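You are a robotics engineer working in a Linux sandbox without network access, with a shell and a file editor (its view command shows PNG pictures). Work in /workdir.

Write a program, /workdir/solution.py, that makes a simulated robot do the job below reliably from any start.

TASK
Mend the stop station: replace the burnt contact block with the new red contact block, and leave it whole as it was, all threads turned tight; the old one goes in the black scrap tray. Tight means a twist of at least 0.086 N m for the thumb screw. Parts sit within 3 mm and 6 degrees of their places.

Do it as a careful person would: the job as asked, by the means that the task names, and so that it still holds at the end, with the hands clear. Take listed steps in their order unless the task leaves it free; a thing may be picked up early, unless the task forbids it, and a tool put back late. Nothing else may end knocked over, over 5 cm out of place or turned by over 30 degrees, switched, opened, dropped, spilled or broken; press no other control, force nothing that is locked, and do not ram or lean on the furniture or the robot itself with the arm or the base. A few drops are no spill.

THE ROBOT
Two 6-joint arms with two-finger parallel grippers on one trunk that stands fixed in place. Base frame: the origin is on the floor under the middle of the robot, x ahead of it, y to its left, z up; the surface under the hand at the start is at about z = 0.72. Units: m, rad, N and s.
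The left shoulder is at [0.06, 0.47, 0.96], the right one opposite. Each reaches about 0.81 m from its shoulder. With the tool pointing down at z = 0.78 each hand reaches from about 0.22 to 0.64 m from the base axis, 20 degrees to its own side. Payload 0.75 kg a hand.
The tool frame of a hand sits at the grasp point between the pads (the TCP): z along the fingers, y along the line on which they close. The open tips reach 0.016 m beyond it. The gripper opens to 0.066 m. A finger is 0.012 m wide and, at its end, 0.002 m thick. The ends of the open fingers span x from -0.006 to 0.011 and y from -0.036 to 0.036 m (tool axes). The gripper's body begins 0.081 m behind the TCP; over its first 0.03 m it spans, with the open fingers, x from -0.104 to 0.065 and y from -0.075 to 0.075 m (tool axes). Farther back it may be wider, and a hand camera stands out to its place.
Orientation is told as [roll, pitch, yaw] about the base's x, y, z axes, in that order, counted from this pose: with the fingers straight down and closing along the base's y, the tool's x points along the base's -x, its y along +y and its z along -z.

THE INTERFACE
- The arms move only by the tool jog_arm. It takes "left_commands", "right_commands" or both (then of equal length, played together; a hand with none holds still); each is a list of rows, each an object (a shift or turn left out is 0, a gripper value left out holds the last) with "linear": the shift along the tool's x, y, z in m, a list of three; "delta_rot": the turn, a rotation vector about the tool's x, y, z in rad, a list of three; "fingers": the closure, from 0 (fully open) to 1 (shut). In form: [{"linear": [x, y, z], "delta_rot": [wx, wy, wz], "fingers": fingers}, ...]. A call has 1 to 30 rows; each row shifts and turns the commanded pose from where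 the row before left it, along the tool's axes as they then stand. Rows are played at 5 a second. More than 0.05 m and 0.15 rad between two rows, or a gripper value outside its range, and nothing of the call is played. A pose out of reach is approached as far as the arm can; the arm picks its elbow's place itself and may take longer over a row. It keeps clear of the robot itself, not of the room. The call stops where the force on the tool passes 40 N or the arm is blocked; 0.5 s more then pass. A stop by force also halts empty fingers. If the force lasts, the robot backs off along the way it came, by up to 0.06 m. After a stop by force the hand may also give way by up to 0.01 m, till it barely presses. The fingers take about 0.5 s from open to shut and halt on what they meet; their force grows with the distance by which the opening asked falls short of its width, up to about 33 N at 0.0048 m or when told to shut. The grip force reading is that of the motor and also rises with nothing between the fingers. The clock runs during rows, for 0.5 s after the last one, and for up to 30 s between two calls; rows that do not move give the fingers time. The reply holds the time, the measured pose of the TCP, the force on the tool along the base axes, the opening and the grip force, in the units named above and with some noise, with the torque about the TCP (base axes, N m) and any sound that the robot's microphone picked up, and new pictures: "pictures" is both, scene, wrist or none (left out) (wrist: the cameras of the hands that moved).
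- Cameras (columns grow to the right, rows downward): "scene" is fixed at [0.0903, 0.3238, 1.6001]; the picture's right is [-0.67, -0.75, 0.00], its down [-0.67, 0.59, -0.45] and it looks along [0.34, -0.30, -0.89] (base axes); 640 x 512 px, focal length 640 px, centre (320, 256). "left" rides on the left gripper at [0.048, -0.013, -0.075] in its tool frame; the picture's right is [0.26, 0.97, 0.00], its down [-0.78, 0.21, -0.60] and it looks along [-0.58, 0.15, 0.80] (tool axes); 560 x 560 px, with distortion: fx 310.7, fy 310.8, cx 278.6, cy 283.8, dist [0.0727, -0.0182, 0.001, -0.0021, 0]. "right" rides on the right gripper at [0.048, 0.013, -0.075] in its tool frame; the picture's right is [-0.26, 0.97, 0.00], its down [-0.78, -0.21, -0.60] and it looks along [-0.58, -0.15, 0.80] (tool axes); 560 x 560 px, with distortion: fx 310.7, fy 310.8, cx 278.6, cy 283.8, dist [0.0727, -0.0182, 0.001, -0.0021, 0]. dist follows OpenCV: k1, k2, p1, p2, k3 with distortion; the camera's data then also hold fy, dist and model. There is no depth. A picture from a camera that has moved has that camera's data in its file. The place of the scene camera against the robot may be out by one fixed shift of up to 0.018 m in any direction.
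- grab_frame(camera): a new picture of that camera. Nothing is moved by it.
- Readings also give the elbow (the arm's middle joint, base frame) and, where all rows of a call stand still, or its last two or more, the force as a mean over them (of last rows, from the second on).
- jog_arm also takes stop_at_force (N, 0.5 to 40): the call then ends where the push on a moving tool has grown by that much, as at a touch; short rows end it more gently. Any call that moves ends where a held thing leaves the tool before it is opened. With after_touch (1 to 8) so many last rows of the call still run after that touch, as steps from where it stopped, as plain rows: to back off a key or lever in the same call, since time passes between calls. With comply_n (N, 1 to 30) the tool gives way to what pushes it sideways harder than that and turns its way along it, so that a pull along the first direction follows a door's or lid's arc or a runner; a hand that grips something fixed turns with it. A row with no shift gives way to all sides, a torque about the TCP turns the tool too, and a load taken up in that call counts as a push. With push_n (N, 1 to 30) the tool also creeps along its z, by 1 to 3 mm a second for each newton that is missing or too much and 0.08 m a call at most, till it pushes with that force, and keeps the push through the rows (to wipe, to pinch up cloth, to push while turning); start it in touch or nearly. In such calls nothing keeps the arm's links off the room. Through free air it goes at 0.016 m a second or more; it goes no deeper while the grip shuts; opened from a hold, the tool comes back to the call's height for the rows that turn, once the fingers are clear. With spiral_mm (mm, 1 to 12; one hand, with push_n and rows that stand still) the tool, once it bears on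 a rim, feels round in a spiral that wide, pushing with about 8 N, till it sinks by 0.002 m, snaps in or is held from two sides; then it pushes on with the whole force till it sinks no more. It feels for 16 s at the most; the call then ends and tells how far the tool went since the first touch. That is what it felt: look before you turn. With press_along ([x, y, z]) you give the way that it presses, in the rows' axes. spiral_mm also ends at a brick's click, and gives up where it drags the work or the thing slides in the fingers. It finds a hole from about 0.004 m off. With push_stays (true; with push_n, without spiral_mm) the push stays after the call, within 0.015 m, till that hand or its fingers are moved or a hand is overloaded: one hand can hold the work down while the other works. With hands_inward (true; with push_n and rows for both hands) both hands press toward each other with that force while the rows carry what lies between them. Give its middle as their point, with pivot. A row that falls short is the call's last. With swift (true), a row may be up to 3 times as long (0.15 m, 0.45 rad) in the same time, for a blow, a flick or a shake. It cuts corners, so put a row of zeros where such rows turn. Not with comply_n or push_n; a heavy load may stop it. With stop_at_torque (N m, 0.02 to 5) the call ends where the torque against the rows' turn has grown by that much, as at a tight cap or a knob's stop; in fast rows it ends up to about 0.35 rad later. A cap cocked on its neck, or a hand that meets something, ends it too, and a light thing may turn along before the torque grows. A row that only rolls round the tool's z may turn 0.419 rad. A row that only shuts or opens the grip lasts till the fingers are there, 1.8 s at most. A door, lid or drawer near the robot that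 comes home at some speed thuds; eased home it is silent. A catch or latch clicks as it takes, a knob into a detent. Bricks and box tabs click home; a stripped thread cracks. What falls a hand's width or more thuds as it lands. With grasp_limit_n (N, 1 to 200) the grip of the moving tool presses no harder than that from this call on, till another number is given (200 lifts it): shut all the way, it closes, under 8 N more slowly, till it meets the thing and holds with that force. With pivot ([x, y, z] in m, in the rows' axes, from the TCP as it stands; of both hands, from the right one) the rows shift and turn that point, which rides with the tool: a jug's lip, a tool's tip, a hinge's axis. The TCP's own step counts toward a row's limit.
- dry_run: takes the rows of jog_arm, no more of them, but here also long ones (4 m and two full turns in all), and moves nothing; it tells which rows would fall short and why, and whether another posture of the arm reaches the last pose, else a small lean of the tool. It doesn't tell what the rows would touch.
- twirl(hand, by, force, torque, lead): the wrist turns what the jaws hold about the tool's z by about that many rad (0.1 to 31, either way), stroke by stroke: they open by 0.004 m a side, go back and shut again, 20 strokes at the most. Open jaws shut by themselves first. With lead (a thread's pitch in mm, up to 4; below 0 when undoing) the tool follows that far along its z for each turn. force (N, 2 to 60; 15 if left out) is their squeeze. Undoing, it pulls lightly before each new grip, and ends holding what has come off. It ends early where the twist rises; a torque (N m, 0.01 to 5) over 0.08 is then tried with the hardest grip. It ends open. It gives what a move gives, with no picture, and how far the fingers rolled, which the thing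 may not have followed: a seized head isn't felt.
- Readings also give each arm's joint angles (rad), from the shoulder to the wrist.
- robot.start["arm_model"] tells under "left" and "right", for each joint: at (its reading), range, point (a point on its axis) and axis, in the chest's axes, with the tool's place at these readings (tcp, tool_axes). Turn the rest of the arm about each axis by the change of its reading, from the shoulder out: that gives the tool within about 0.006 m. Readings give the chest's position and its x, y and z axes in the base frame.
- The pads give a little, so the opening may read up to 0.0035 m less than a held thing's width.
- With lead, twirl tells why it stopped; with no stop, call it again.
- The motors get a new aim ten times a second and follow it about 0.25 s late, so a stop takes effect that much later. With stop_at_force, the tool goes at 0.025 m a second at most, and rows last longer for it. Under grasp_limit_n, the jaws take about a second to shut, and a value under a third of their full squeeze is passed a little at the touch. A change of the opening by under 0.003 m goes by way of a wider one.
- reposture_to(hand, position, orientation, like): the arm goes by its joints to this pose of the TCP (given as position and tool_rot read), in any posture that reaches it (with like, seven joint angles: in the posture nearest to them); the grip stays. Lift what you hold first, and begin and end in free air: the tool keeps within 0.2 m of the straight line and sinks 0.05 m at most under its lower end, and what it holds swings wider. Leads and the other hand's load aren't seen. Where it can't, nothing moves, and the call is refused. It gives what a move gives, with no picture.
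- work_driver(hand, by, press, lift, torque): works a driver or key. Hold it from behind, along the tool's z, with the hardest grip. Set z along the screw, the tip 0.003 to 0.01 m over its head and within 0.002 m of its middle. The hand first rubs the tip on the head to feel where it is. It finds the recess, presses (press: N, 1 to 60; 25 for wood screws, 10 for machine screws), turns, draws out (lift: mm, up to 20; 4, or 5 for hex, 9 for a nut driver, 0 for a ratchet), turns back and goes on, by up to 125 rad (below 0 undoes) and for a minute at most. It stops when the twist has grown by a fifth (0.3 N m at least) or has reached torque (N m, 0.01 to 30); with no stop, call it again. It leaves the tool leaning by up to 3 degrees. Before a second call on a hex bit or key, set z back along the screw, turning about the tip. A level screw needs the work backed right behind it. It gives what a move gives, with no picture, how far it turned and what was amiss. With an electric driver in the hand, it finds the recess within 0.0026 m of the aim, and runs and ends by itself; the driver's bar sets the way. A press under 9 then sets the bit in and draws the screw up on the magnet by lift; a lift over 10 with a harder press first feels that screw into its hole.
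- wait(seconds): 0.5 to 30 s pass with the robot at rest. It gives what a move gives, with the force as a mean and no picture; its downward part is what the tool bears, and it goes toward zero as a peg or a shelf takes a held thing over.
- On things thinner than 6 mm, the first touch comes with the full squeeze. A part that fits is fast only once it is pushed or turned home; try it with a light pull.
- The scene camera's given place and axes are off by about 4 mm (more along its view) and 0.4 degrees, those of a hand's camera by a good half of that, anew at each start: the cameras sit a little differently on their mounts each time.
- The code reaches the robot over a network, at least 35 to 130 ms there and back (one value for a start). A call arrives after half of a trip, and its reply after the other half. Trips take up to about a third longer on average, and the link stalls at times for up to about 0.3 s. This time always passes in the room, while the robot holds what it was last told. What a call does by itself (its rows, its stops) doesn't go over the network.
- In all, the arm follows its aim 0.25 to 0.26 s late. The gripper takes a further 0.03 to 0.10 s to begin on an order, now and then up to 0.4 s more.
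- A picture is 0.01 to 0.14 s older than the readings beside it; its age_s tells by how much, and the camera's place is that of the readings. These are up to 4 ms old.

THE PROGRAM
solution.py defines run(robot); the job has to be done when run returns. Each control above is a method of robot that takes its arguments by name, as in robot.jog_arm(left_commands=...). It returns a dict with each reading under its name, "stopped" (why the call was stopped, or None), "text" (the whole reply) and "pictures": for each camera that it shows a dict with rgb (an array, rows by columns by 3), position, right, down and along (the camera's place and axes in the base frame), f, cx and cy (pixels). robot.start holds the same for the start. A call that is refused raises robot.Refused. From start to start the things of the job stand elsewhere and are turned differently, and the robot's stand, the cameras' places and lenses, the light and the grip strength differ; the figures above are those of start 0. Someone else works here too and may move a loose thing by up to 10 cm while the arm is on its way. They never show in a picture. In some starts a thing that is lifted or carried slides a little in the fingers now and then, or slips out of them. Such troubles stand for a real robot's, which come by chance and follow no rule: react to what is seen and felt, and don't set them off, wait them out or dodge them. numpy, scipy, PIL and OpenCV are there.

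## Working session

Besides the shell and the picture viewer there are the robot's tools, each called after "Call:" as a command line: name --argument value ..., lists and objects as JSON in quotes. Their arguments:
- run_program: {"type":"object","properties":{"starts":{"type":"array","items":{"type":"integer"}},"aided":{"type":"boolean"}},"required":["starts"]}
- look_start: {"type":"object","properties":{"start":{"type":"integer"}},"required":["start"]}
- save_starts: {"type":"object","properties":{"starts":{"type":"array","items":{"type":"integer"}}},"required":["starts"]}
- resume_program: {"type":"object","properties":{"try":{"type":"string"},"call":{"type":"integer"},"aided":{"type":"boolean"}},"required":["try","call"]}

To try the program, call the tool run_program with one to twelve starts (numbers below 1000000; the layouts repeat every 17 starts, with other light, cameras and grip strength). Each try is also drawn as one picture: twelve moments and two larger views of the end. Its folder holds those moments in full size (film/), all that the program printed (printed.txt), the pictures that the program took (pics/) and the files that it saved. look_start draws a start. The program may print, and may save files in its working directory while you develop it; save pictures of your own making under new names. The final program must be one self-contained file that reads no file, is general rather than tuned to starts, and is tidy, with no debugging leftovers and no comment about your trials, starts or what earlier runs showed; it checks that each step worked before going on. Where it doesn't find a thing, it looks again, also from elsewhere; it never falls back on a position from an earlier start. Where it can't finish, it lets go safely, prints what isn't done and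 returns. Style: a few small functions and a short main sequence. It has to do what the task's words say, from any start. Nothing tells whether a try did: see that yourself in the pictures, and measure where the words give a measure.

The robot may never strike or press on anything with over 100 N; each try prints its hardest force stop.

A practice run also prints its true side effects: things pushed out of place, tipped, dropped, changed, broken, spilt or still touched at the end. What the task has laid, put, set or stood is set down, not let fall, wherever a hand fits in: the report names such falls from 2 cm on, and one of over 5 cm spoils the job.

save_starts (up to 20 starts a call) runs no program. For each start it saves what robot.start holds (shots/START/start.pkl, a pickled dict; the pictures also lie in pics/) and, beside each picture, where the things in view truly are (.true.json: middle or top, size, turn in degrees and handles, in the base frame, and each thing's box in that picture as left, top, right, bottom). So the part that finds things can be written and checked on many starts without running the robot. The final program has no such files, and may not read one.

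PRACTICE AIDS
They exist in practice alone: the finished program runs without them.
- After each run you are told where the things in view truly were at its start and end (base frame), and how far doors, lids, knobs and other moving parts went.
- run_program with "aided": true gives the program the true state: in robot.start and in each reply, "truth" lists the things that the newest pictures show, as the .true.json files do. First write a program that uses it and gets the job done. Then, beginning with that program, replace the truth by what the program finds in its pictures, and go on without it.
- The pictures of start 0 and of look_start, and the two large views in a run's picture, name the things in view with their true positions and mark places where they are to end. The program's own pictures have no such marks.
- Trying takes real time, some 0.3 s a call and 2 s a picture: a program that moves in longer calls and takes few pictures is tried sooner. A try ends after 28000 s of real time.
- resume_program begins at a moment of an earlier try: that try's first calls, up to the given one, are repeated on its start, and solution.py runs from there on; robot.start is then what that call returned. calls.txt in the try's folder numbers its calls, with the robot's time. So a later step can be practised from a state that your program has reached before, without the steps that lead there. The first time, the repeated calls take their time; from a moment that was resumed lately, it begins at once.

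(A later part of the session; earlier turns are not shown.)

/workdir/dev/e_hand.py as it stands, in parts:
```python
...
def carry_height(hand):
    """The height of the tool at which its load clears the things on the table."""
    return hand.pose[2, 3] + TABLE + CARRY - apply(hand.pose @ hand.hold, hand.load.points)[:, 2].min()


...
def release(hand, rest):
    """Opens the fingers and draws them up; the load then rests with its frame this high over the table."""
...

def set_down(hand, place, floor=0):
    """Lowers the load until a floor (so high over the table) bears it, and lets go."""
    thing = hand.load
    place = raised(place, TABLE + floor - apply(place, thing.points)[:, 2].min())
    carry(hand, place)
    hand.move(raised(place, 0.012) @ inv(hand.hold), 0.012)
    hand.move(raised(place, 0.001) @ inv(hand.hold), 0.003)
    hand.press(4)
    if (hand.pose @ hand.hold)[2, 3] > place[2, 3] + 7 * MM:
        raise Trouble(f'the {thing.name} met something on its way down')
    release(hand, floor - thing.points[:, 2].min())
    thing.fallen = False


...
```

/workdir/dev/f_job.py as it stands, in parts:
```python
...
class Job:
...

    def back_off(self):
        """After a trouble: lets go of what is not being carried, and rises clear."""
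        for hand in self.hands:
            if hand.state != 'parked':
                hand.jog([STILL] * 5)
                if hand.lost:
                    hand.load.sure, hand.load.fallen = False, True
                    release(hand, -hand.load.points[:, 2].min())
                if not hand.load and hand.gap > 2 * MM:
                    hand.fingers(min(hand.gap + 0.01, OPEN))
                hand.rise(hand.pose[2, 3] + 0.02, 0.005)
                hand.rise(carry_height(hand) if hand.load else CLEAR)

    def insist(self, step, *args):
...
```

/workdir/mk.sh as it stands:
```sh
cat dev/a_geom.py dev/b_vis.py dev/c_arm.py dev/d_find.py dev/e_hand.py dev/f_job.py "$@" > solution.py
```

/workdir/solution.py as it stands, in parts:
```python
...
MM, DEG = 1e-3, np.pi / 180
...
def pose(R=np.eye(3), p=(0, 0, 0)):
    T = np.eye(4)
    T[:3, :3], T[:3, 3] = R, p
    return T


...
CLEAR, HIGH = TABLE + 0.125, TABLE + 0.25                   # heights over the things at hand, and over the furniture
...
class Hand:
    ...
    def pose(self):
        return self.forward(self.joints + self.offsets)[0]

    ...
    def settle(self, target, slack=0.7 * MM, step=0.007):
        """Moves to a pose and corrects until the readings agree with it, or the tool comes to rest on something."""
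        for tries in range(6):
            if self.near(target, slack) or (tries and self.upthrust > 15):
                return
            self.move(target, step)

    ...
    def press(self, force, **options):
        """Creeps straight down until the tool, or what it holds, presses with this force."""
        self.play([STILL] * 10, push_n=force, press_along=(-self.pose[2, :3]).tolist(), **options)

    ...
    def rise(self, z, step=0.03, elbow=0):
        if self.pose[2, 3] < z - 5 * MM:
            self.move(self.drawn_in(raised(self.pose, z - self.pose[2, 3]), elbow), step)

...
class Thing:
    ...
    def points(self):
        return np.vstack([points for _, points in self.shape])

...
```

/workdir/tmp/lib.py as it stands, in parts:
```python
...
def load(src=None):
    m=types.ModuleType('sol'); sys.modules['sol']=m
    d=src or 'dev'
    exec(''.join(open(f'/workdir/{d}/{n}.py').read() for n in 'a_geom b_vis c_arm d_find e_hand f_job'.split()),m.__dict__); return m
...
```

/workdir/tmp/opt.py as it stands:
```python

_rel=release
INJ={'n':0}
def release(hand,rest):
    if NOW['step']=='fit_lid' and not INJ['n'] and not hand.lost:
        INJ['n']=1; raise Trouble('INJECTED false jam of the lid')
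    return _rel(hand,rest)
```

Call:
run_program --starts '[1066,1010,1007,350]' --aided true

```text
start 1066: the program ran to its end; ended at 1061 s after 589 calls; force stops 10, the hardest at 40 N; side effects: station lid is still touched; picture: runs/065_start1066/film.png
truly, at the start (base frame, m): stop station base middle [0.394, 0.137, 0.741], turned -107.0 degrees; stop station lid middle [0.391, 0.129, 0.764], turned -107.0 degrees; red contact block middle [0.36, -0.038, 0.735], turned 74.0 degrees; red button head middle [0.406, 0.177, 0.789], turned -107.0 degrees; green button head middle [0.391, 0.129, 0.784], turned -107.0 degrees; blue button head middle [0.376, 0.081, 0.784], turned -107.0 degrees; thumb screw middle [0.395, 0.227, 0.762], turned -107.0 degrees; thumb screw middle [0.444, 0.212, 0.762], turned -107.0 degrees; thumb screw middle [0.338, 0.046, 0.762], turned -107.0 degrees; thumb screw middle [0.388, 0.03, 0.762], turned -107.0 degrees; black scrap tray top [0.461, -0.104, 0.724], turned -112.0 degrees; screw stand middle [0.42, 0.295, 0.744], turned -90.0 degrees; black scrap tray middle [0.461, -0.104, 0.732], turned -112.0 degrees; circuit board middle [0.58, 0.23, 0.729], turned -86.0 degrees; test button middle [0.592, 0.06, 0.772], slid to -0.0 (shut 0.0, open 0.004); flash button middle [0.592, 0.01, 0.772], slid to -0.0 (shut 0.0, open 0.004)
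truly, at the end (base frame, m): stop station base middle [0.422, 0.178, 0.852], turned -105.0 degrees; stop station lid middle [0.427, 0.164, 0.878], turned -105.0 degrees; red button head middle [0.446, 0.208, 0.907], turned -105.0 degrees; green button head middle [0.432, 0.161, 0.897], turned -105.0 degrees; blue button head middle [0.419, 0.113, 0.891], turned -105.0 degrees; thumb screw middle [0.426, 0.262, 0.893], turned -112.0 degrees; thumb screw middle [0.474, 0.251, 0.879], turned -112.0 degrees; thumb screw middle [0.378, 0.079, 0.874], turned -108.0 degrees; thumb screw middle [0.427, 0.068, 0.859], turned -109.0 degrees; burnt contact block middle [0.463, -0.101, 0.739], turned 132.0 degrees; black scrap tray top [0.461, -0.104, 0.724], turned -112.0 degrees; screw stand middle [0.42, 0.295, 0.744], turned -90.0 degrees; test button middle [0.592, 0.06, 0.772], slid to -0.0 (shut 0.0, open 0.004); flash button middle [0.592, 0.01, 0.772], slid to -0.0 (shut 0.0, open 0.004); black scrap tray middle [0.461, -0.104, 0.732], turned -112.0 degrees
truly, parts that move: test button slides from 0 (shut) to 4 (open) mm: -0 at the start, -0 to -0 on the way, -0 at the end; flash button slides from 0 (shut) to 4 (open) mm: -0 at the start, -0 to -0 on the way, -0 at the end; tester lid clamp turns from 0 (shut) to 90 (open) degrees: 90 at the start, 90 to 90 on the way, 90 at the end; tester lid turns from 0 (shut) to 100 (open) degrees: -0 at the start, -0 to -0 on the way, -0 at the end; sprung pin bed slides from 0 (shut) to 1 (open) mm: -0 at the start, -0 to -0 on the way, -0 at the end
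Trouble: INJECTED false jam of the lid
Trouble: the left hand was stopped in row 4 (left hand): the force on the tool passed its limit at 40 N (the readings are from after the stop); the commanded pose is now the measured one
Trouble: the left hand was stopped in row 2 (left hand): the force on the tool passed its limit at 40 N (the readings are from after the stop); the commanded pose is now the measured one
Trouble: the left hand was stopped in row 1 (left hand): the force on the tool passed its limit at 40 N (the readings are from after the stop); the commanded pose is now the measured one
Trouble: the base is not where it was
Trouble: the left hand was stopped in row 3 (left hand): the force on the tool passed its limit at 40 N (the readings are from after the stop); the commanded pose is now the measured one
Trouble: the left hand was stopped in row 3 (left hand): the force on the tool passed its limit at 40 N (the readings are from after the stop); the commanded pose is now the measured one
Trouble: the left hand was stopped in row 3 (left hand): the force on the tool passed its limit at 40 N (the readings are from after the stop); the commanded pose is now the measured one
Trouble: the left hand was stopped in row 2 (left hand): the force on the tool passed its limit at 40 N (the readings are from after the stop); the commanded pose is now the measured one
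Trouble: the left hand was stopped in row 3 (left hand): the force on the tool passed its limit at 40 N (the readings are from after the stop); the commanded pose is now the measured one
Trouble: the left hand was stopped in row 3 (left hand): the force on the tool passed its limit at 40 N (the readings are from after the stop); the commanded pose is now the measured one
Trouble: the left hand was stopped in row 4 (left hand): the force on the tool passed its limit at 40 N (the readings are from after the stop); the commanded pose is now the measured one
Not done: put the lid back; tighten a screw; tighten a screw; tighten a screw; tighten a screw; slide the station back

start 1010: the program ran to its end; ended at 1600 s after 878 calls; force stops 0; side effects: none; picture: runs/065_start1010/film.png
truly, at the start (base frame, m): stop station base middle [0.32, 0.157, 0.741], turned -87.0 degrees; stop station lid middle [0.321, 0.148, 0.764], turned -87.0 degrees; red contact block middle [0.3, -0.071, 0.735], turned -13.0 degrees; red button head middle [0.318, 0.198, 0.789], turned -87.0 degrees; green button head middle [0.321, 0.148, 0.784], turned -87.0 degrees; blue button head middle [0.324, 0.098, 0.784], turned -87.0 degrees; thumb screw middle [0.289, 0.241, 0.762], turned -87.0 degrees; thumb screw middle [0.341, 0.244, 0.762], turned -87.0 degrees; thumb screw middle [0.301, 0.052, 0.762], turned -87.0 degrees; thumb screw middle [0.352, 0.055, 0.762], turned -87.0 degrees; black scrap tray top [0.454, 0.105, 0.724], turned -31.0 degrees; screw stand middle [0.42, 0.345, 0.744], turned -90.0 degrees; circuit board middle [0.58, 0.28, 0.729], turned -86.0 degrees; black scrap tray middle [0.454, 0.105, 0.732], turned -31.0 degrees; test button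 middle [0.592, 0.11, 0.772], slid to -0.0 (shut 0.0, open 0.004); battery pack middle [0.62, 0.4, 0.731], turned -80.0 degrees
truly, at the end (base frame, m): stop station base middle [0.32, 0.158, 0.741], turned -86.0 degrees; stop station lid middle [0.32, 0.149, 0.764], turned -86.0 degrees; red button head middle [0.317, 0.199, 0.789], turned -86.0 degrees; green button head middle [0.32, 0.149, 0.784], turned -86.0 degrees; blue button head middle [0.324, 0.1, 0.784], turned -86.0 degrees; thumb screw middle [0.289, 0.243, 0.762], turned -126.0 degrees; thumb screw middle [0.34, 0.246, 0.762], turned -132.0 degrees; thumb screw middle [0.3, 0.053, 0.762], turned -137.0 degrees; thumb screw middle [0.352, 0.056, 0.762], turned -131.0 degrees; burnt contact block middle [0.454, 0.105, 0.739], turned -133.0 degrees; black scrap tray top [0.455, 0.105, 0.724], turned -31.0 degrees; screw stand middle [0.42, 0.345, 0.744], turned -90.0 degrees; battery pack middle [0.62, 0.4, 0.731], turned -80.0 degrees
truly, parts that move: test button slides from 0 (shut) to 4 (open) mm: -0 at the start, -0 to -0 on the way, -0 at the end; flash button slides from 0 (shut) to 4 (open) mm: -0 at the start, -0 to -0 on the way, -0 at the end; tester lid clamp turns from 0 (shut) to 90 (open) degrees: 90 at the start, 90 to 90 on the way, 90 at the end
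Trouble: INJECTED false jam of the lid
Done.

start 1007: the program ran to its end; ended at 1380 s after 710 calls; force stops 10, the hardest at 40 N; side effects: station lid is still touched; picture: runs/065_start1007/film.png
truly, at the start (base frame, m): stop station base middle [0.351, -0.022, 0.741], turned -138.0 degrees; stop station lid middle [0.344, -0.028, 0.764], turned -138.0 degrees; red contact block middle [0.406, 0.117, 0.735], turned 100.0 degrees; red button head middle [0.381, 0.006, 0.789], turned -138.0 degrees; green button head middle [0.344, -0.028, 0.784], turned -138.0 degrees; blue button head middle [0.307, -0.062, 0.784], turned -138.0 degrees; thumb screw middle [0.397, 0.055, 0.762], turned -138.0 degrees; thumb screw middle [0.432, 0.017, 0.762], turned -138.0 degrees; thumb screw middle [0.256, -0.073, 0.762], turned -138.0 degrees; thumb screw middle [0.291, -0.111, 0.762], turned -138.0 degrees; black scrap tray top [0.343, -0.195, 0.724], turned -81.0 degrees; black scrap tray middle [0.343, -0.195, 0.732], turned -81.0 degrees; screw stand middle [0.37, 0.195, 0.744], turned -90.0 degrees; flash button middle [0.542, -0.09, 0.772], slid to -0.0 (shut 0.0, open 0.004); tester lid clamp middle [0.621, -0.218, 0.817], turned to 90.0 degrees (shut 0.0, open 90.0); test button middle [0.542, -0.04, 0.772], slid to -0.0 (shut 0.0, open 0.004)
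truly, at the end (base frame, m): stop station base middle [0.31, 0.077, 0.874], turned -131.0 degrees; white shield plate middle [0.31, 0.063, 0.891], turned -131.0 degrees; stop station lid middle [0.311, 0.062, 0.898], turned -131.0 degrees; red button head middle [0.35, 0.091, 0.926], turned -131.0 degrees; green button head middle [0.316, 0.055, 0.916], turned -131.0 degrees; blue button head middle [0.284, 0.017, 0.91], turned -131.0 degrees; thumb screw middle [0.231, 0.005, 0.896], turned -138.0 degrees; thumb screw middle [0.268, -0.024, 0.875], turned -137.0 degrees; burnt contact block middle [0.342, -0.196, 0.739], turned 134.0 degrees; black scrap tray top [0.343, -0.195, 0.724], turned -81.0 degrees; screw stand middle [0.37, 0.195, 0.744], turned -90.0 degrees; test button middle [0.542, -0.04, 0.772], slid to -0.0 (shut 0.0, open 0.004); circuit board middle [0.53, 0.13, 0.729], turned -86.0 degrees; flash button middle [0.542, -0.09, 0.772], slid to -0.0 (shut 0.0, open 0.004); black scrap tray middle [0.343, -0.195, 0.732], turned -81.0 degrees; hex key middle [0.605, 0.09, 0.722], turned -85.0 degrees
truly, parts that move: flash button slides from 0 (shut) to 4 (open) mm: -0 at the start, -0 to -0 on the way, -0 at the end; tester lid clamp turns from 0 (shut) to 90 (open) degrees: 90 at the start, 90 to 90 on the way, 90 at the end; test button slides from 0 (shut) to 4 (open) mm: -0 at the start, -0 to -0 on the way, -0 at the end; tester lid turns from 0 (shut) to 100 (open) degrees: -0 at the start, -0 to -0 on the way, -0 at the end
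Trouble: INJECTED false jam of the lid
Trouble: the left hand was stopped in row 3 (left hand): the force on the tool passed its limit at 40 N (the readings are from after the stop); the commanded pose is now the measured one
Trouble: the left hand was stopped in row 3 (left hand): the force on the tool passed its limit at 40 N (the readings are from after the stop); the commanded pose is now the measured one
Trouble: the left hand was stopped in row 2 (left hand): the force on the tool passed its limit at 40 N (the readings are from after the stop); the commanded pose is now the measured one
Trouble: the left hand was stopped in row 3 (left hand): the force on the tool passed its limit at 40 N (the readings are from after the stop); the commanded pose is now the measured one
Trouble: the left hand was stopped in row 3 (left hand): the force on the tool passed its limit at 40 N (the readings are from after the stop); the commanded pose is now the measured one
Trouble: the left hand was stopped in row 2 (left hand): the force on the tool passed its limit at 40 N (the readings are from after the stop); the commanded pose is now the measured one
Trouble: the left hand was stopped in row 3 (left hand): the force on the tool passed its limit at 40 N (the readings are from after the stop); the commanded pose is now the measured one
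Trouble: the left hand was stopped in row 3 (left hand): the force on the tool passed its limit at 40 N (the readings are from after the stop); the commanded pose is now the measured one
Trouble: the place for the lid is out of reach
Trouble: the left hand was stopped in row 5 (left hand): the force on the tool passed its limit at 40 N (the readings are from after the stop); the commanded pose is now the measured one
Trouble: the left hand was stopped in row 19 (left hand): the force on the tool passed its limit at 40 N (the readings are from after the stop); the commanded pose is now the measured one
Not done: put the lid back; tighten a screw; tighten a screw; tighten a screw; tighten a screw; slide the station back

start 350: the program ran to its end; ended at 1266 s after 651 calls; force stops 10, the hardest at 40 N; side effects: station lid is still touched; picture: runs/065_start350/film.png
truly, at the start (base frame, m): stop station base middle [0.393, 0.01, 0.741], turned -71.0 degrees; stop station lid middle [0.396, 0.001, 0.764], turned -71.0 degrees; red contact block middle [0.259, -0.221, 0.735], turned 104.0 degrees; red button head middle [0.38, 0.048, 0.789], turned -71.0 degrees; green button head middle [0.396, 0.001, 0.784], turned -71.0 degrees; blue button head middle [0.412, -0.046, 0.784], turned -71.0 degrees; thumb screw middle [0.341, 0.083, 0.762], turned -71.0 degrees; thumb screw middle [0.39, 0.099, 0.762], turned -71.0 degrees; thumb screw middle [0.402, -0.097, 0.762], turned -71.0 degrees; thumb screw middle [0.451, -0.081, 0.762], turned -71.0 degrees; black scrap tray top [0.405, -0.192, 0.724], turned -104.0 degrees; tester lid clamp middle [0.621, -0.218, 0.817], turned to 90.0 degrees (shut 0.0, open 90.0); black scrap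 tray middle [0.405, -0.192, 0.732], turned -104.0 degrees; flash button middle [0.542, -0.09, 0.772], slid to -0.0 (shut 0.0, open 0.004); test button middle [0.542, -0.04, 0.772], slid to -0.0 (shut 0.0, open 0.004); tester lid middle [0.678, -0.12, 0.8], turned to -0.0 degrees (shut 0.0, open 100.0)
truly, at the end (base frame, m): stop station base middle [0.316, 0.1, 0.844], turned -71.0 degrees; white shield plate middle [0.323, 0.088, 0.862], turned -72.0 degrees; stop station lid middle [0.325, 0.088, 0.869], turned -71.0 degrees; red button head middle [0.314, 0.129, 0.904], turned -71.0 degrees; green button head middle [0.329, 0.084, 0.888], turned -71.0 degrees; blue button head middle [0.344, 0.038, 0.876], turned -71.0 degrees; thumb screw middle [0.319, 0.184, 0.885], turned -80.0 degrees; thumb screw middle [0.33, -0.009, 0.849], turned -80.0 degrees; thumb screw middle [0.378, 0.009, 0.842], turned -72.0 degrees; burnt contact block middle [0.407, -0.191, 0.739], turned 129.0 degrees; black scrap tray top [0.405, -0.192, 0.724], turned -104.0 degrees; screw stand middle [0.37, 0.195, 0.744], turned -90.0 degrees; circuit board middle [0.53, 0.13, 0.729], turned -86.0 degrees; test button middle [0.542, -0.04, 0.772], slid to -0.0 (shut 0.0, open 0.004); flash button middle [0.542, -0.09, 0.772], slid to -0.0 (shut 0.0, open 0.004); hex key middle [0.605, 0.09, 0.722], turned -85.0 degrees
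truly, parts that move: tester lid clamp turns from 0 (shut) to 90 (open) degrees: 90 at the start, 90 to 90 on the way, 90 at the end; flash button slides from 0 (shut) to 4 (open) mm: -0 at the start, -0 to -0 on the way, -0 at the end; test button slides from 0 (shut) to 4 (open) mm: -0 at the start, -0 to -0 on the way, -0 at the end; tester lid turns from 0 (shut) to 100 (open) degrees: -0 at the start, -0 to -0 on the way, -0 at the end; sprung pin bed slides from 0 (shut) to 1 (open) mm: -0 at the start, -0 to -0 on the way, -0 at the end
Trouble: INJECTED false jam of the lid
Trouble: the left hand fell short of [ 0.383 -0.001  0.848]
Trouble: the left hand was stopped in row 2 (left hand): the force on the tool passed its limit at 40 N (the readings are from after the stop); the commanded pose is now the measured one
Trouble: the left hand was stopped in row 3 (left hand): the force on the tool passed its limit at 40 N (the readings are from after the stop); the commanded pose is now the measured one
Trouble: the left hand was stopped in row 2 (left hand): the force on the tool passed its limit at 40 N (the readings are from after the stop); the commanded pose is now the measured one
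Trouble: the left hand was stopped in row 3 (left hand): the force on the tool passed its limit at 40 N (the readings are from after the stop); the commanded pose is now the measured one
Trouble: the left hand was stopped in row 3 (left hand): the force on the tool passed its limit at 40 N (the readings are from after the stop); the commanded pose is now the measured one
Trouble: the left hand was stopped in row 2 (left hand): the force on the tool passed its limit at 40 N (the readings are from after the stop); the commanded pose is now the measured one
Trouble: the left hand was stopped in row 4 (left hand): the force on the tool passed its limit at 40 N (the readings are from after the stop); the commanded pose is now the measured one
Trouble: the left hand was stopped in row 4 (left hand): the force on the tool passed its limit at 40 N (the readings are from after the stop); the commanded pose is now the measured one
Trouble: the left hand was stopped in row 3 (left hand): the force on the tool passed its limit at 40 N (the readings are from after the stop); the commanded pose is now the measured one
Trouble: the left hand was stopped in row 5 (left hand): the force on the tool passed its limit at 40 N (the readings are from after the stop); the commanded pose is now the measured one
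Not done: put the lid back; tighten a screw; tighten a screw; tighten a screw; tighten a screw; slide the station back
```

```bash
cd /workdir; for r in runs/065_*; do echo == $r; awk '/STEP 15/,/STEP 16/' $r/log.txt | awk '/press/,0' | grep -v "    move" | cut -c1-150; done
```

```text
== runs/065_start1007
1296.1   press left 5 [ 0.8 -0.4 -1.7 -0.1 -0.1  0.1] [-3.6, 3.1, 5.1] z 0.2
1296.1 TROUBLE INJECTED false jam of the lid | gaps (0.0296, 0.0228)
1302.4     ! left  stopped in row 3 (left hand): the force on the tool passed its limit at 40 N (the readings are from after the 
1302.4 TROUBLE the left hand was stopped in row 3 (left hand): the force on the tool passed its limit at 40 N (the readings are from after the stop); 
1308.6     ! left  stopped in row 3 (left hand): the force on the tool passed its limit at 40 N (the readings are from after the 
1308.6 TROUBLE the left hand was stopped in row 3 (left hand): the force on the tool passed its limit at 40 N (the readings are from after the stop); 
1316.2     ! left  stopped in row 2 (left hand): the force on the tool passed its limit at 40 N (the readings are from after the 
1316.2 TROUBLE the left hand was stopped in row 2 (left hand): the force on the tool passed its limit at 40 N (the readings are from after the stop); 
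1322.2     ! left  stopped in row 3 (left hand): the force on the tool passed its limit at 40 N (the readings are from after the 
1322.2 TROUBLE the left hand was stopped in row 3 (left hand): the force on the tool passed its limit at 40 N (the readings are from after the stop); 
1328.9     ! left  stopped in row 3 (left hand): the force on the tool passed its limit at 40 N (the readings are from after the 
1328.9 TROUBLE the left hand was stopped in row 3 (left hand): the force on the tool passed its limit at 40 N (the readings are from after the stop); 
1328.9 STEP 16 leave [] real 1162 cpu 21
== runs/065_start1010
 965.1   press left 5 [ 0.8 -0.4 -0.9 -0.2 -0.1  0.1] [-0.9, 1.8, 8.2] z -1.4
 965.1 TROUBLE INJECTED false jam of the lid | gaps (0.0297, 0.0002)
 973.6   held 97 l lid 0.85 kept gap 29.7 true [0.399, 0.161, 0.818] -87.0 tilt 1 screw -8
 973.6   spot 97 base 0  true [0.399, 0.17, 0.79] -87.0 tilt 1
 973.6 TROUBLE the base is not where it was | gaps (0.0297, 0.0002)
 973.6   look 97 l base 0.00 [0. 0. 0. 0. 0. 0.] at [0.317 0.153 0.72 ] -86 true [0.399, 0.17, 0.79] -87.0 tilt 1
1001.6   press left 5 [-0.3  0.1 -1.  -0.1 -0.  -0. ] [-0.6, 0.4, 2.6] z 1.1
1005.7   look 98 l lid 0.93 [-1.   0.3 -1.8  0.1  0.3 -0.1] at [0.317 0.153 0.719] -86 true [0.31, 0.156, 0.764] -86.0 tilt 0 screw -9
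1005.7 STEP 16 tighten [(-95, -26)] real 888 cpu 19
== runs/065_start1066
 971.0   press left 5 [ 0.1 -0.1 -1.  -0.1 -0.1  0.1] [0.5, -0.2, 5.7] z -0.4
 971.0 TROUBLE INJECTED false jam of the lid | gaps (0.0294, 0.0228)
 979.7   held 102 l lid 0.87 [-0.5  0.3 -0.  -0.3 -0.5 -0.1] gap 29.4 true [0.467, 0.108, 0.815] -107.0 tilt 1 screw -5
 979.7   spot 102 base 0  true [0.469, 0.116, 0.787] -107.0 tilt 1
 979.7 TROUBLE the base is not where it was | gaps (0.0294, 0.0228)
 979.7   look 102 l base 0.00 [0. 0. 0. 0. 0. 0.] at [0.389 0.135 0.72 ] -106 true [0.469, 0.116, 0.787] -107.0 tilt 1
 981.6     ! left  stopped in row 4 (left hand): the force on the tool passed its limit at 40 N (the readings are from after the 
 981.6 TROUBLE the left hand was stopped in row 4 (left hand): the force on the tool passed its limit at 40 N (the readings are from after the stop); 
 986.6     ! left  stopped in row 2 (left hand): the force on the tool passed its limit at 40 N (the readings are from after the 
 986.6 TROUBLE the left hand was stopped in row 2 (left hand): the force on the tool passed its limit at 40 N (the readings are from after the stop); 
 992.2     ! left  stopped in row 1 (left hand): the force on the tool passed its limit at 40 N (the readings are from after the 
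 992.2 TROUBLE the left hand was stopped in row 1 (left hand): the force on the tool passed its limit at 40 N (the readings are from after the stop); 
1005.2   held 103 l lid 0.88 [-2.4  1.9 -0.4 -1.8 -2.2 -0.5] gap 29.8 true [0.468, 0.108, 0.815] -106.0 tilt 3 screw -5
1005.2   spot 103 base 0  true [0.47, 0.116, 0.787] -106.0 tilt 3
1005.2 TROUBLE the base is not where it was | gaps (0.0298, 0.0228)
1005.2   look 103 l base 0.00 [0. 0. 0. 0. 0. 0.] at [0.389 0.135 0.72 ] -106 true [0.47, 0.116, 0.787] -106.0 tilt 3
1011.3     ! left  stopped in row 3 (left hand): the force on the tool passed its limit at 40 N (the readings are from after the 
1011.3 TROUBLE the left hand was stopped in row 3 (left hand): the force on the tool passed its limit at 40 N (the readings are from after the stop); 
1011.3 STEP 16 leave [] real 906 cpu 20
== runs/065_start350
1182.1   press left 5 [ 1.8 -1.6 -0.7 -0.6 -0.4  0.2] [0.2, -0.4, 7.1] z -0.3
1182.1 TROUBLE INJECTED false jam of the lid | gaps (0.0295, 0.0226)
1187.1 TROUBLE the left hand fell short of [ 0.383 -0.001  0.848] | gaps (0.0295, 0.0226)
1189.5     ! left  stopped in row 2 (left hand): the force on the tool passed its limit at 40 N (the readings are from after the 
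1189.5 TROUBLE the left hand was stopped in row 2 (left hand): the force on the tool passed its limit at 40 N (the readings are from after the stop); 
1195.3     ! left  stopped in row 3 (left hand): the force on the tool passed its limit at 40 N (the readings are from after the 
1195.3 TROUBLE the left hand was stopped in row 3 (left hand): the force on the tool passed its limit at 40 N (the readings are from after the stop); 
1202.1     ! left  stopped in row 2 (left hand): the force on the tool passed its limit at 40 N (the readings are from after the 
1202.1 TROUBLE the left hand was stopped in row 2 (left hand): the force on the tool passed its limit at 40 N (the readings are from after the stop); 
1209.6     ! left  stopped in row 3 (left hand): the force on the tool passed its limit at 40 N (the readings are from after the 
1209.6 TROUBLE the left hand was stopped in row 3 (left hand): the force on the tool passed its limit at 40 N (the readings are from after the stop); 
1209.6 STEP 16 leave [] real 1066 cpu 20
```

```bash
cd /workdir; export OMP_NUM_THREADS=1; python3 - <<'E'
def sub(f,a,b):
    s=open(f).read(); assert s.count(a)==1,(f,a); open(f,'w').write(s.replace(a,b))
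e,j='dev/e_hand.py','dev/f_job.py'
sub(e,'''def set_down(hand''','''def let_go(hand):
    """Releases a load that may come to lie anyhow."""
    hand.load.sure, hand.load.fallen = False, True
    release(hand, -hand.load.points[:, 2].min())


def set_down(hand''')
sub(j,'''                if hand.lost:
                    hand.load.sure, hand.load.fallen = False, True
                    release(hand, -hand.load.points[:, 2].min())
''','''                if hand.lost:
                    let_go(hand)
''')
sub(j,'''                hand.rise(hand.pose[2, 3] + 0.02, 0.005)
                hand.rise(carry_height(hand) if hand.load else CLEAR)
''','''                self.rise_clear(hand)
''')
sub(j,'''    def back_off(self):
''','''    def rise_clear(self, hand):
        """Takes a hand up. A lid that has the base hanging on it may be too heavy, and is then set down again."""
        start = hand.pose
        try:
            hand.rise(start[2, 3] + 0.02, 0.005)
            hand.rise(carry_height(hand) if hand.load else CLEAR)
        except Trouble:
            if hand.load is not self.lid or hand.lost:
                raise
            hand.settle(start, 3 * MM, 0.005)
            for _ in range(3):
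                hand.press(4)
            let_go(hand)

    def back_off(self):
''')
E
sh mk.sh dev/dbg.py tmp/opt.py; python3 -c "import ast;ast.parse(open('solution.py').read())"; awk 'length>120' dev/[a-f]_*.py
```

```text
(no output)
```

Call:
run_program --starts '[1007,350]' --aided true

```text
start 1007: the program ran to its end; ended at 2006 s after 1007 calls; force stops 1, the hardest at 40 N; side effects: none; picture: runs/066_start1007/film.png
truly, at the start (base frame, m): stop station base middle [0.351, -0.022, 0.741], turned -138.0 degrees; stop station lid middle [0.344, -0.028, 0.764], turned -138.0 degrees; red contact block middle [0.406, 0.117, 0.735], turned 100.0 degrees; red button head middle [0.381, 0.006, 0.789], turned -138.0 degrees; green button head middle [0.344, -0.028, 0.784], turned -138.0 degrees; blue button head middle [0.307, -0.062, 0.784], turned -138.0 degrees; thumb screw middle [0.397, 0.055, 0.762], turned -138.0 degrees; thumb screw middle [0.432, 0.017, 0.762], turned -138.0 degrees; thumb screw middle [0.256, -0.073, 0.762], turned -138.0 degrees; thumb screw middle [0.291, -0.111, 0.762], turned -138.0 degrees; black scrap tray top [0.343, -0.195, 0.724], turned -81.0 degrees; black scrap tray middle [0.343, -0.195, 0.732], turned -81.0 degrees; screw stand middle [0.37, 0.195, 0.744], turned -90.0 degrees; flash button middle [0.542, -0.09, 0.772], slid to -0.0 (shut 0.0, open 0.004); tester lid clamp middle [0.621, -0.218, 0.817], turned to 90.0 degrees (shut 0.0, open 90.0); test button middle [0.542, -0.04, 0.772], slid to -0.0 (shut 0.0, open 0.004)
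truly, at the end (base frame, m): stop station base middle [0.352, -0.024, 0.741], turned -138.0 degrees; stop station lid middle [0.345, -0.03, 0.764], turned -138.0 degrees; red button head middle [0.382, 0.004, 0.789], turned -138.0 degrees; green button head middle [0.345, -0.03, 0.784], turned -138.0 degrees; blue button head middle [0.308, -0.064, 0.784], turned -138.0 degrees; thumb screw middle [0.398, 0.054, 0.762], turned -175.0 degrees; thumb screw middle [0.433, 0.015, 0.762], turned 165.0 degrees; thumb screw middle [0.257, -0.074, 0.762], turned -175.0 degrees; thumb screw middle [0.292, -0.113, 0.762], turned 168.0 degrees; burnt contact block middle [0.344, -0.194, 0.739], turned 134.0 degrees; black scrap tray top [0.343, -0.195, 0.724], turned -81.0 degrees; small white cup middle [0.53, 0.35, 0.759], turned -90.0 degrees; screw stand middle [0.37, 0.195, 0.744], turned -90.0 degrees; black scrap tray middle [0.343, -0.195, 0.732], turned -81.0 degrees; green cup nest middle [0.705, -0.615, 0.857], turned -90.0 degrees; battery pack middle [0.57, 0.25, 0.731], turned -80.0 degrees
truly, parts that move: flash button slides from 0 (shut) to 4 (open) mm: -0 at the start, -0 to -0 on the way, -0 at the end; tester lid clamp turns from 0 (shut) to 90 (open) degrees: 90 at the start, 90 to 90 on the way, 90 at the end; test button slides from 0 (shut) to 4 (open) mm: -0 at the start, -0 to -0 on the way, -0 at the end; tester lid turns from 0 (shut) to 100 (open) degrees: -0 at the start, -0 to -0 on the way, -0 at the end
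Trouble: INJECTED false jam of the lid
Done.

start 350: the program ran to its end; ended at 1864 s after 980 calls; force stops 1, the hardest at 40 N; side effects: none; picture: runs/066_start350/film.png
truly, at the start (base frame, m): stop station base middle [0.393, 0.01, 0.741], turned -71.0 degrees; stop station lid middle [0.396, 0.001, 0.764], turned -71.0 degrees; red contact block middle [0.259, -0.221, 0.735], turned 104.0 degrees; red button head middle [0.38, 0.048, 0.789], turned -71.0 degrees; green button head middle [0.396, 0.001, 0.784], turned -71.0 degrees; blue button head middle [0.412, -0.046, 0.784], turned -71.0 degrees; thumb screw middle [0.341, 0.083, 0.762], turned -71.0 degrees; thumb screw middle [0.39, 0.099, 0.762], turned -71.0 degrees; thumb screw middle [0.402, -0.097, 0.762], turned -71.0 degrees; thumb screw middle [0.451, -0.081, 0.762], turned -71.0 degrees; black scrap tray top [0.405, -0.192, 0.724], turned -104.0 degrees; tester lid clamp middle [0.621, -0.218, 0.817], turned to 90.0 degrees (shut 0.0, open 90.0); black scrap tray middle [0.405, -0.192, 0.732], turned -104.0 degrees; flash button middle [0.542, -0.09, 0.772], slid to -0.0 (shut 0.0, open 0.004); test button middle [0.542, -0.04, 0.772], slid to -0.0 (shut 0.0, open 0.004); tester lid middle [0.678, -0.12, 0.8], turned to -0.0 degrees (shut 0.0, open 100.0)
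truly, at the end (base frame, m): stop station base middle [0.395, 0.008, 0.741], turned -71.0 degrees; stop station lid middle [0.398, -0.001, 0.764], turned -71.0 degrees; red button head middle [0.382, 0.047, 0.789], turned -71.0 degrees; green button head middle [0.398, -0.001, 0.784], turned -71.0 degrees; blue button head middle [0.414, -0.048, 0.784], turned -71.0 degrees; thumb screw middle [0.343, 0.081, 0.762], turned -101.0 degrees; thumb screw middle [0.392, 0.098, 0.762], turned -115.0 degrees; thumb screw middle [0.404, -0.099, 0.762], turned -112.0 degrees; thumb screw middle [0.453, -0.082, 0.762], turned -108.0 degrees; burnt contact block middle [0.404, -0.193, 0.739], turned 129.0 degrees; black scrap tray top [0.405, -0.192, 0.724], turned -104.0 degrees; screw stand middle [0.37, 0.195, 0.744], turned -90.0 degrees; black scrap tray middle [0.405, -0.192, 0.732], turned -104.0 degrees; tester lid clamp middle [0.621, -0.218, 0.817], turned to 90.0 degrees (shut 0.0, open 90.0); green cup nest middle [0.705, -0.615, 0.857], turned -90.0 degrees
truly, parts that move: tester lid clamp turns from 0 (shut) to 90 (open) degrees: 90 at the start, 90 to 90 on the way, 90 at the end; flash button slides from 0 (shut) to 4 (open) mm: -0 at the start, -0 to -0 on the way, -0 at the end; test button slides from 0 (shut) to 4 (open) mm: -0 at the start, -0 to -0 on the way, -0 at the end; tester lid turns from 0 (shut) to 100 (open) degrees: -0 at the start, -0 to -0 on the way, -0 at the end; sprung pin bed slides from 0 (shut) to 1 (open) mm: -0 at the start, -0 to -0 on the way, -0 at the end
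Trouble: the new block jams on its way in
Trouble: INJECTED false jam of the lid
Done.
```

```bash
cd /workdir; for r in runs/066_*; do echo == $r; awk '/STEP 15/,/STEP 16/' $r/log.txt | awk '/press/,0' | grep -v "    move" | cut -c1-150; done
```

```text
== runs/066_start1007
1271.5   press left 5 [ 0.3 -0.3 -0.4 -0.  -0.   0.1] [-0.9, 1.6, 5.0] z 0.2
1271.5 TROUBLE INJECTED false jam of the lid | gaps (0.0297, 0.0228)
1277.6     ! left  stopped in row 3 (left hand): the force on the tool passed its limit at 40 N (the readings are from after the 
1277.6 TROUBLE the left hand was stopped in row 3 (left hand): the force on the tool passed its limit at 40 N (the readings are from after the stop); 
1284.0   press left 4 [ 0.2 -0.4 -0.1 -0.2 -0.   0. ] [0.6, 0.2, 4.7] z 0.1
1286.6   press left 4 [ 0.2 -0.2 -0.2 -0.1 -0.1  0. ] [-2.0, 2.4, 5.6] z -0.1
1289.3   press left 4 [ 0.3 -0.4  0.  -0.2 -0.1 -0.1] [2.6, -4.5, 5.1] z -0.1
1307.7   spot 112 lid 0  true [0.35, -0.012, 0.764] -130.0 tilt 0 screw -6
1307.7   spot 112 lid 0.9829223634933076 (array([ 0.358, -0.012,  0.721]), -130) true [0.35, -0.012, 0.764] -130.0 tilt 0 screw -6
1307.7 STEP 16 tighten [(-95, -26)] real 1383 cpu 26
== runs/066_start350
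1225.3   press left 5 [ 0.7 -0.7 -1.3 -0.1  0.1  0. ] [-5.3, 9.9, 4.9] z -0.3
1225.3 TROUBLE INJECTED false jam of the lid | gaps (0.0295, 0.0226)
1230.8     ! left  stopped in row 3 (left hand): the force on the tool passed its limit at 40 N (the readings are from after the 
1230.8 TROUBLE the left hand was stopped in row 3 (left hand): the force on the tool passed its limit at 40 N (the readings are from after the stop); 
1235.1   press left 4 [ 0.   0.   0.  -0.1 -0.   0. ] [-2.4, 2.0, 3.1] z -1.2
1237.7   press left 4 [ 0.  -0.1  0.  -0.   0.  -0. ] [2.3, -4.5, 3.4] z -1.2
1240.3   press left 4 [ 0.1  0.  -0.  -0.  -0.  -0.1] [1.1, -2.5, 1.2] z -1.2
1247.8   spot 121 lid 0  true [0.365, 0.042, 0.764] -71.0 tilt 0 screw -7
1247.8   spot 121 lid 0.9753137200465968 (array([0.369, 0.037, 0.721]), -71) true [0.365, 0.042, 0.764] -71.0 tilt 0 screw -7
1247.8 STEP 16 tighten [(-95, -26)] real 1326 cpu 28
```

```bash
cd /workdir; sh mk.sh; cp -r dev dev_v8; wc solution.py; awk 'length>120' solution.py | wc -l; python3 -c "import ast;ast.parse(open('solution.py').read());print('ok')"; grep -n "open(\|pickle\|truth\|imwrite\|np.load\|np.save" solution.py
```

```text
 1459  8793 69138 solution.py
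0
ok
```

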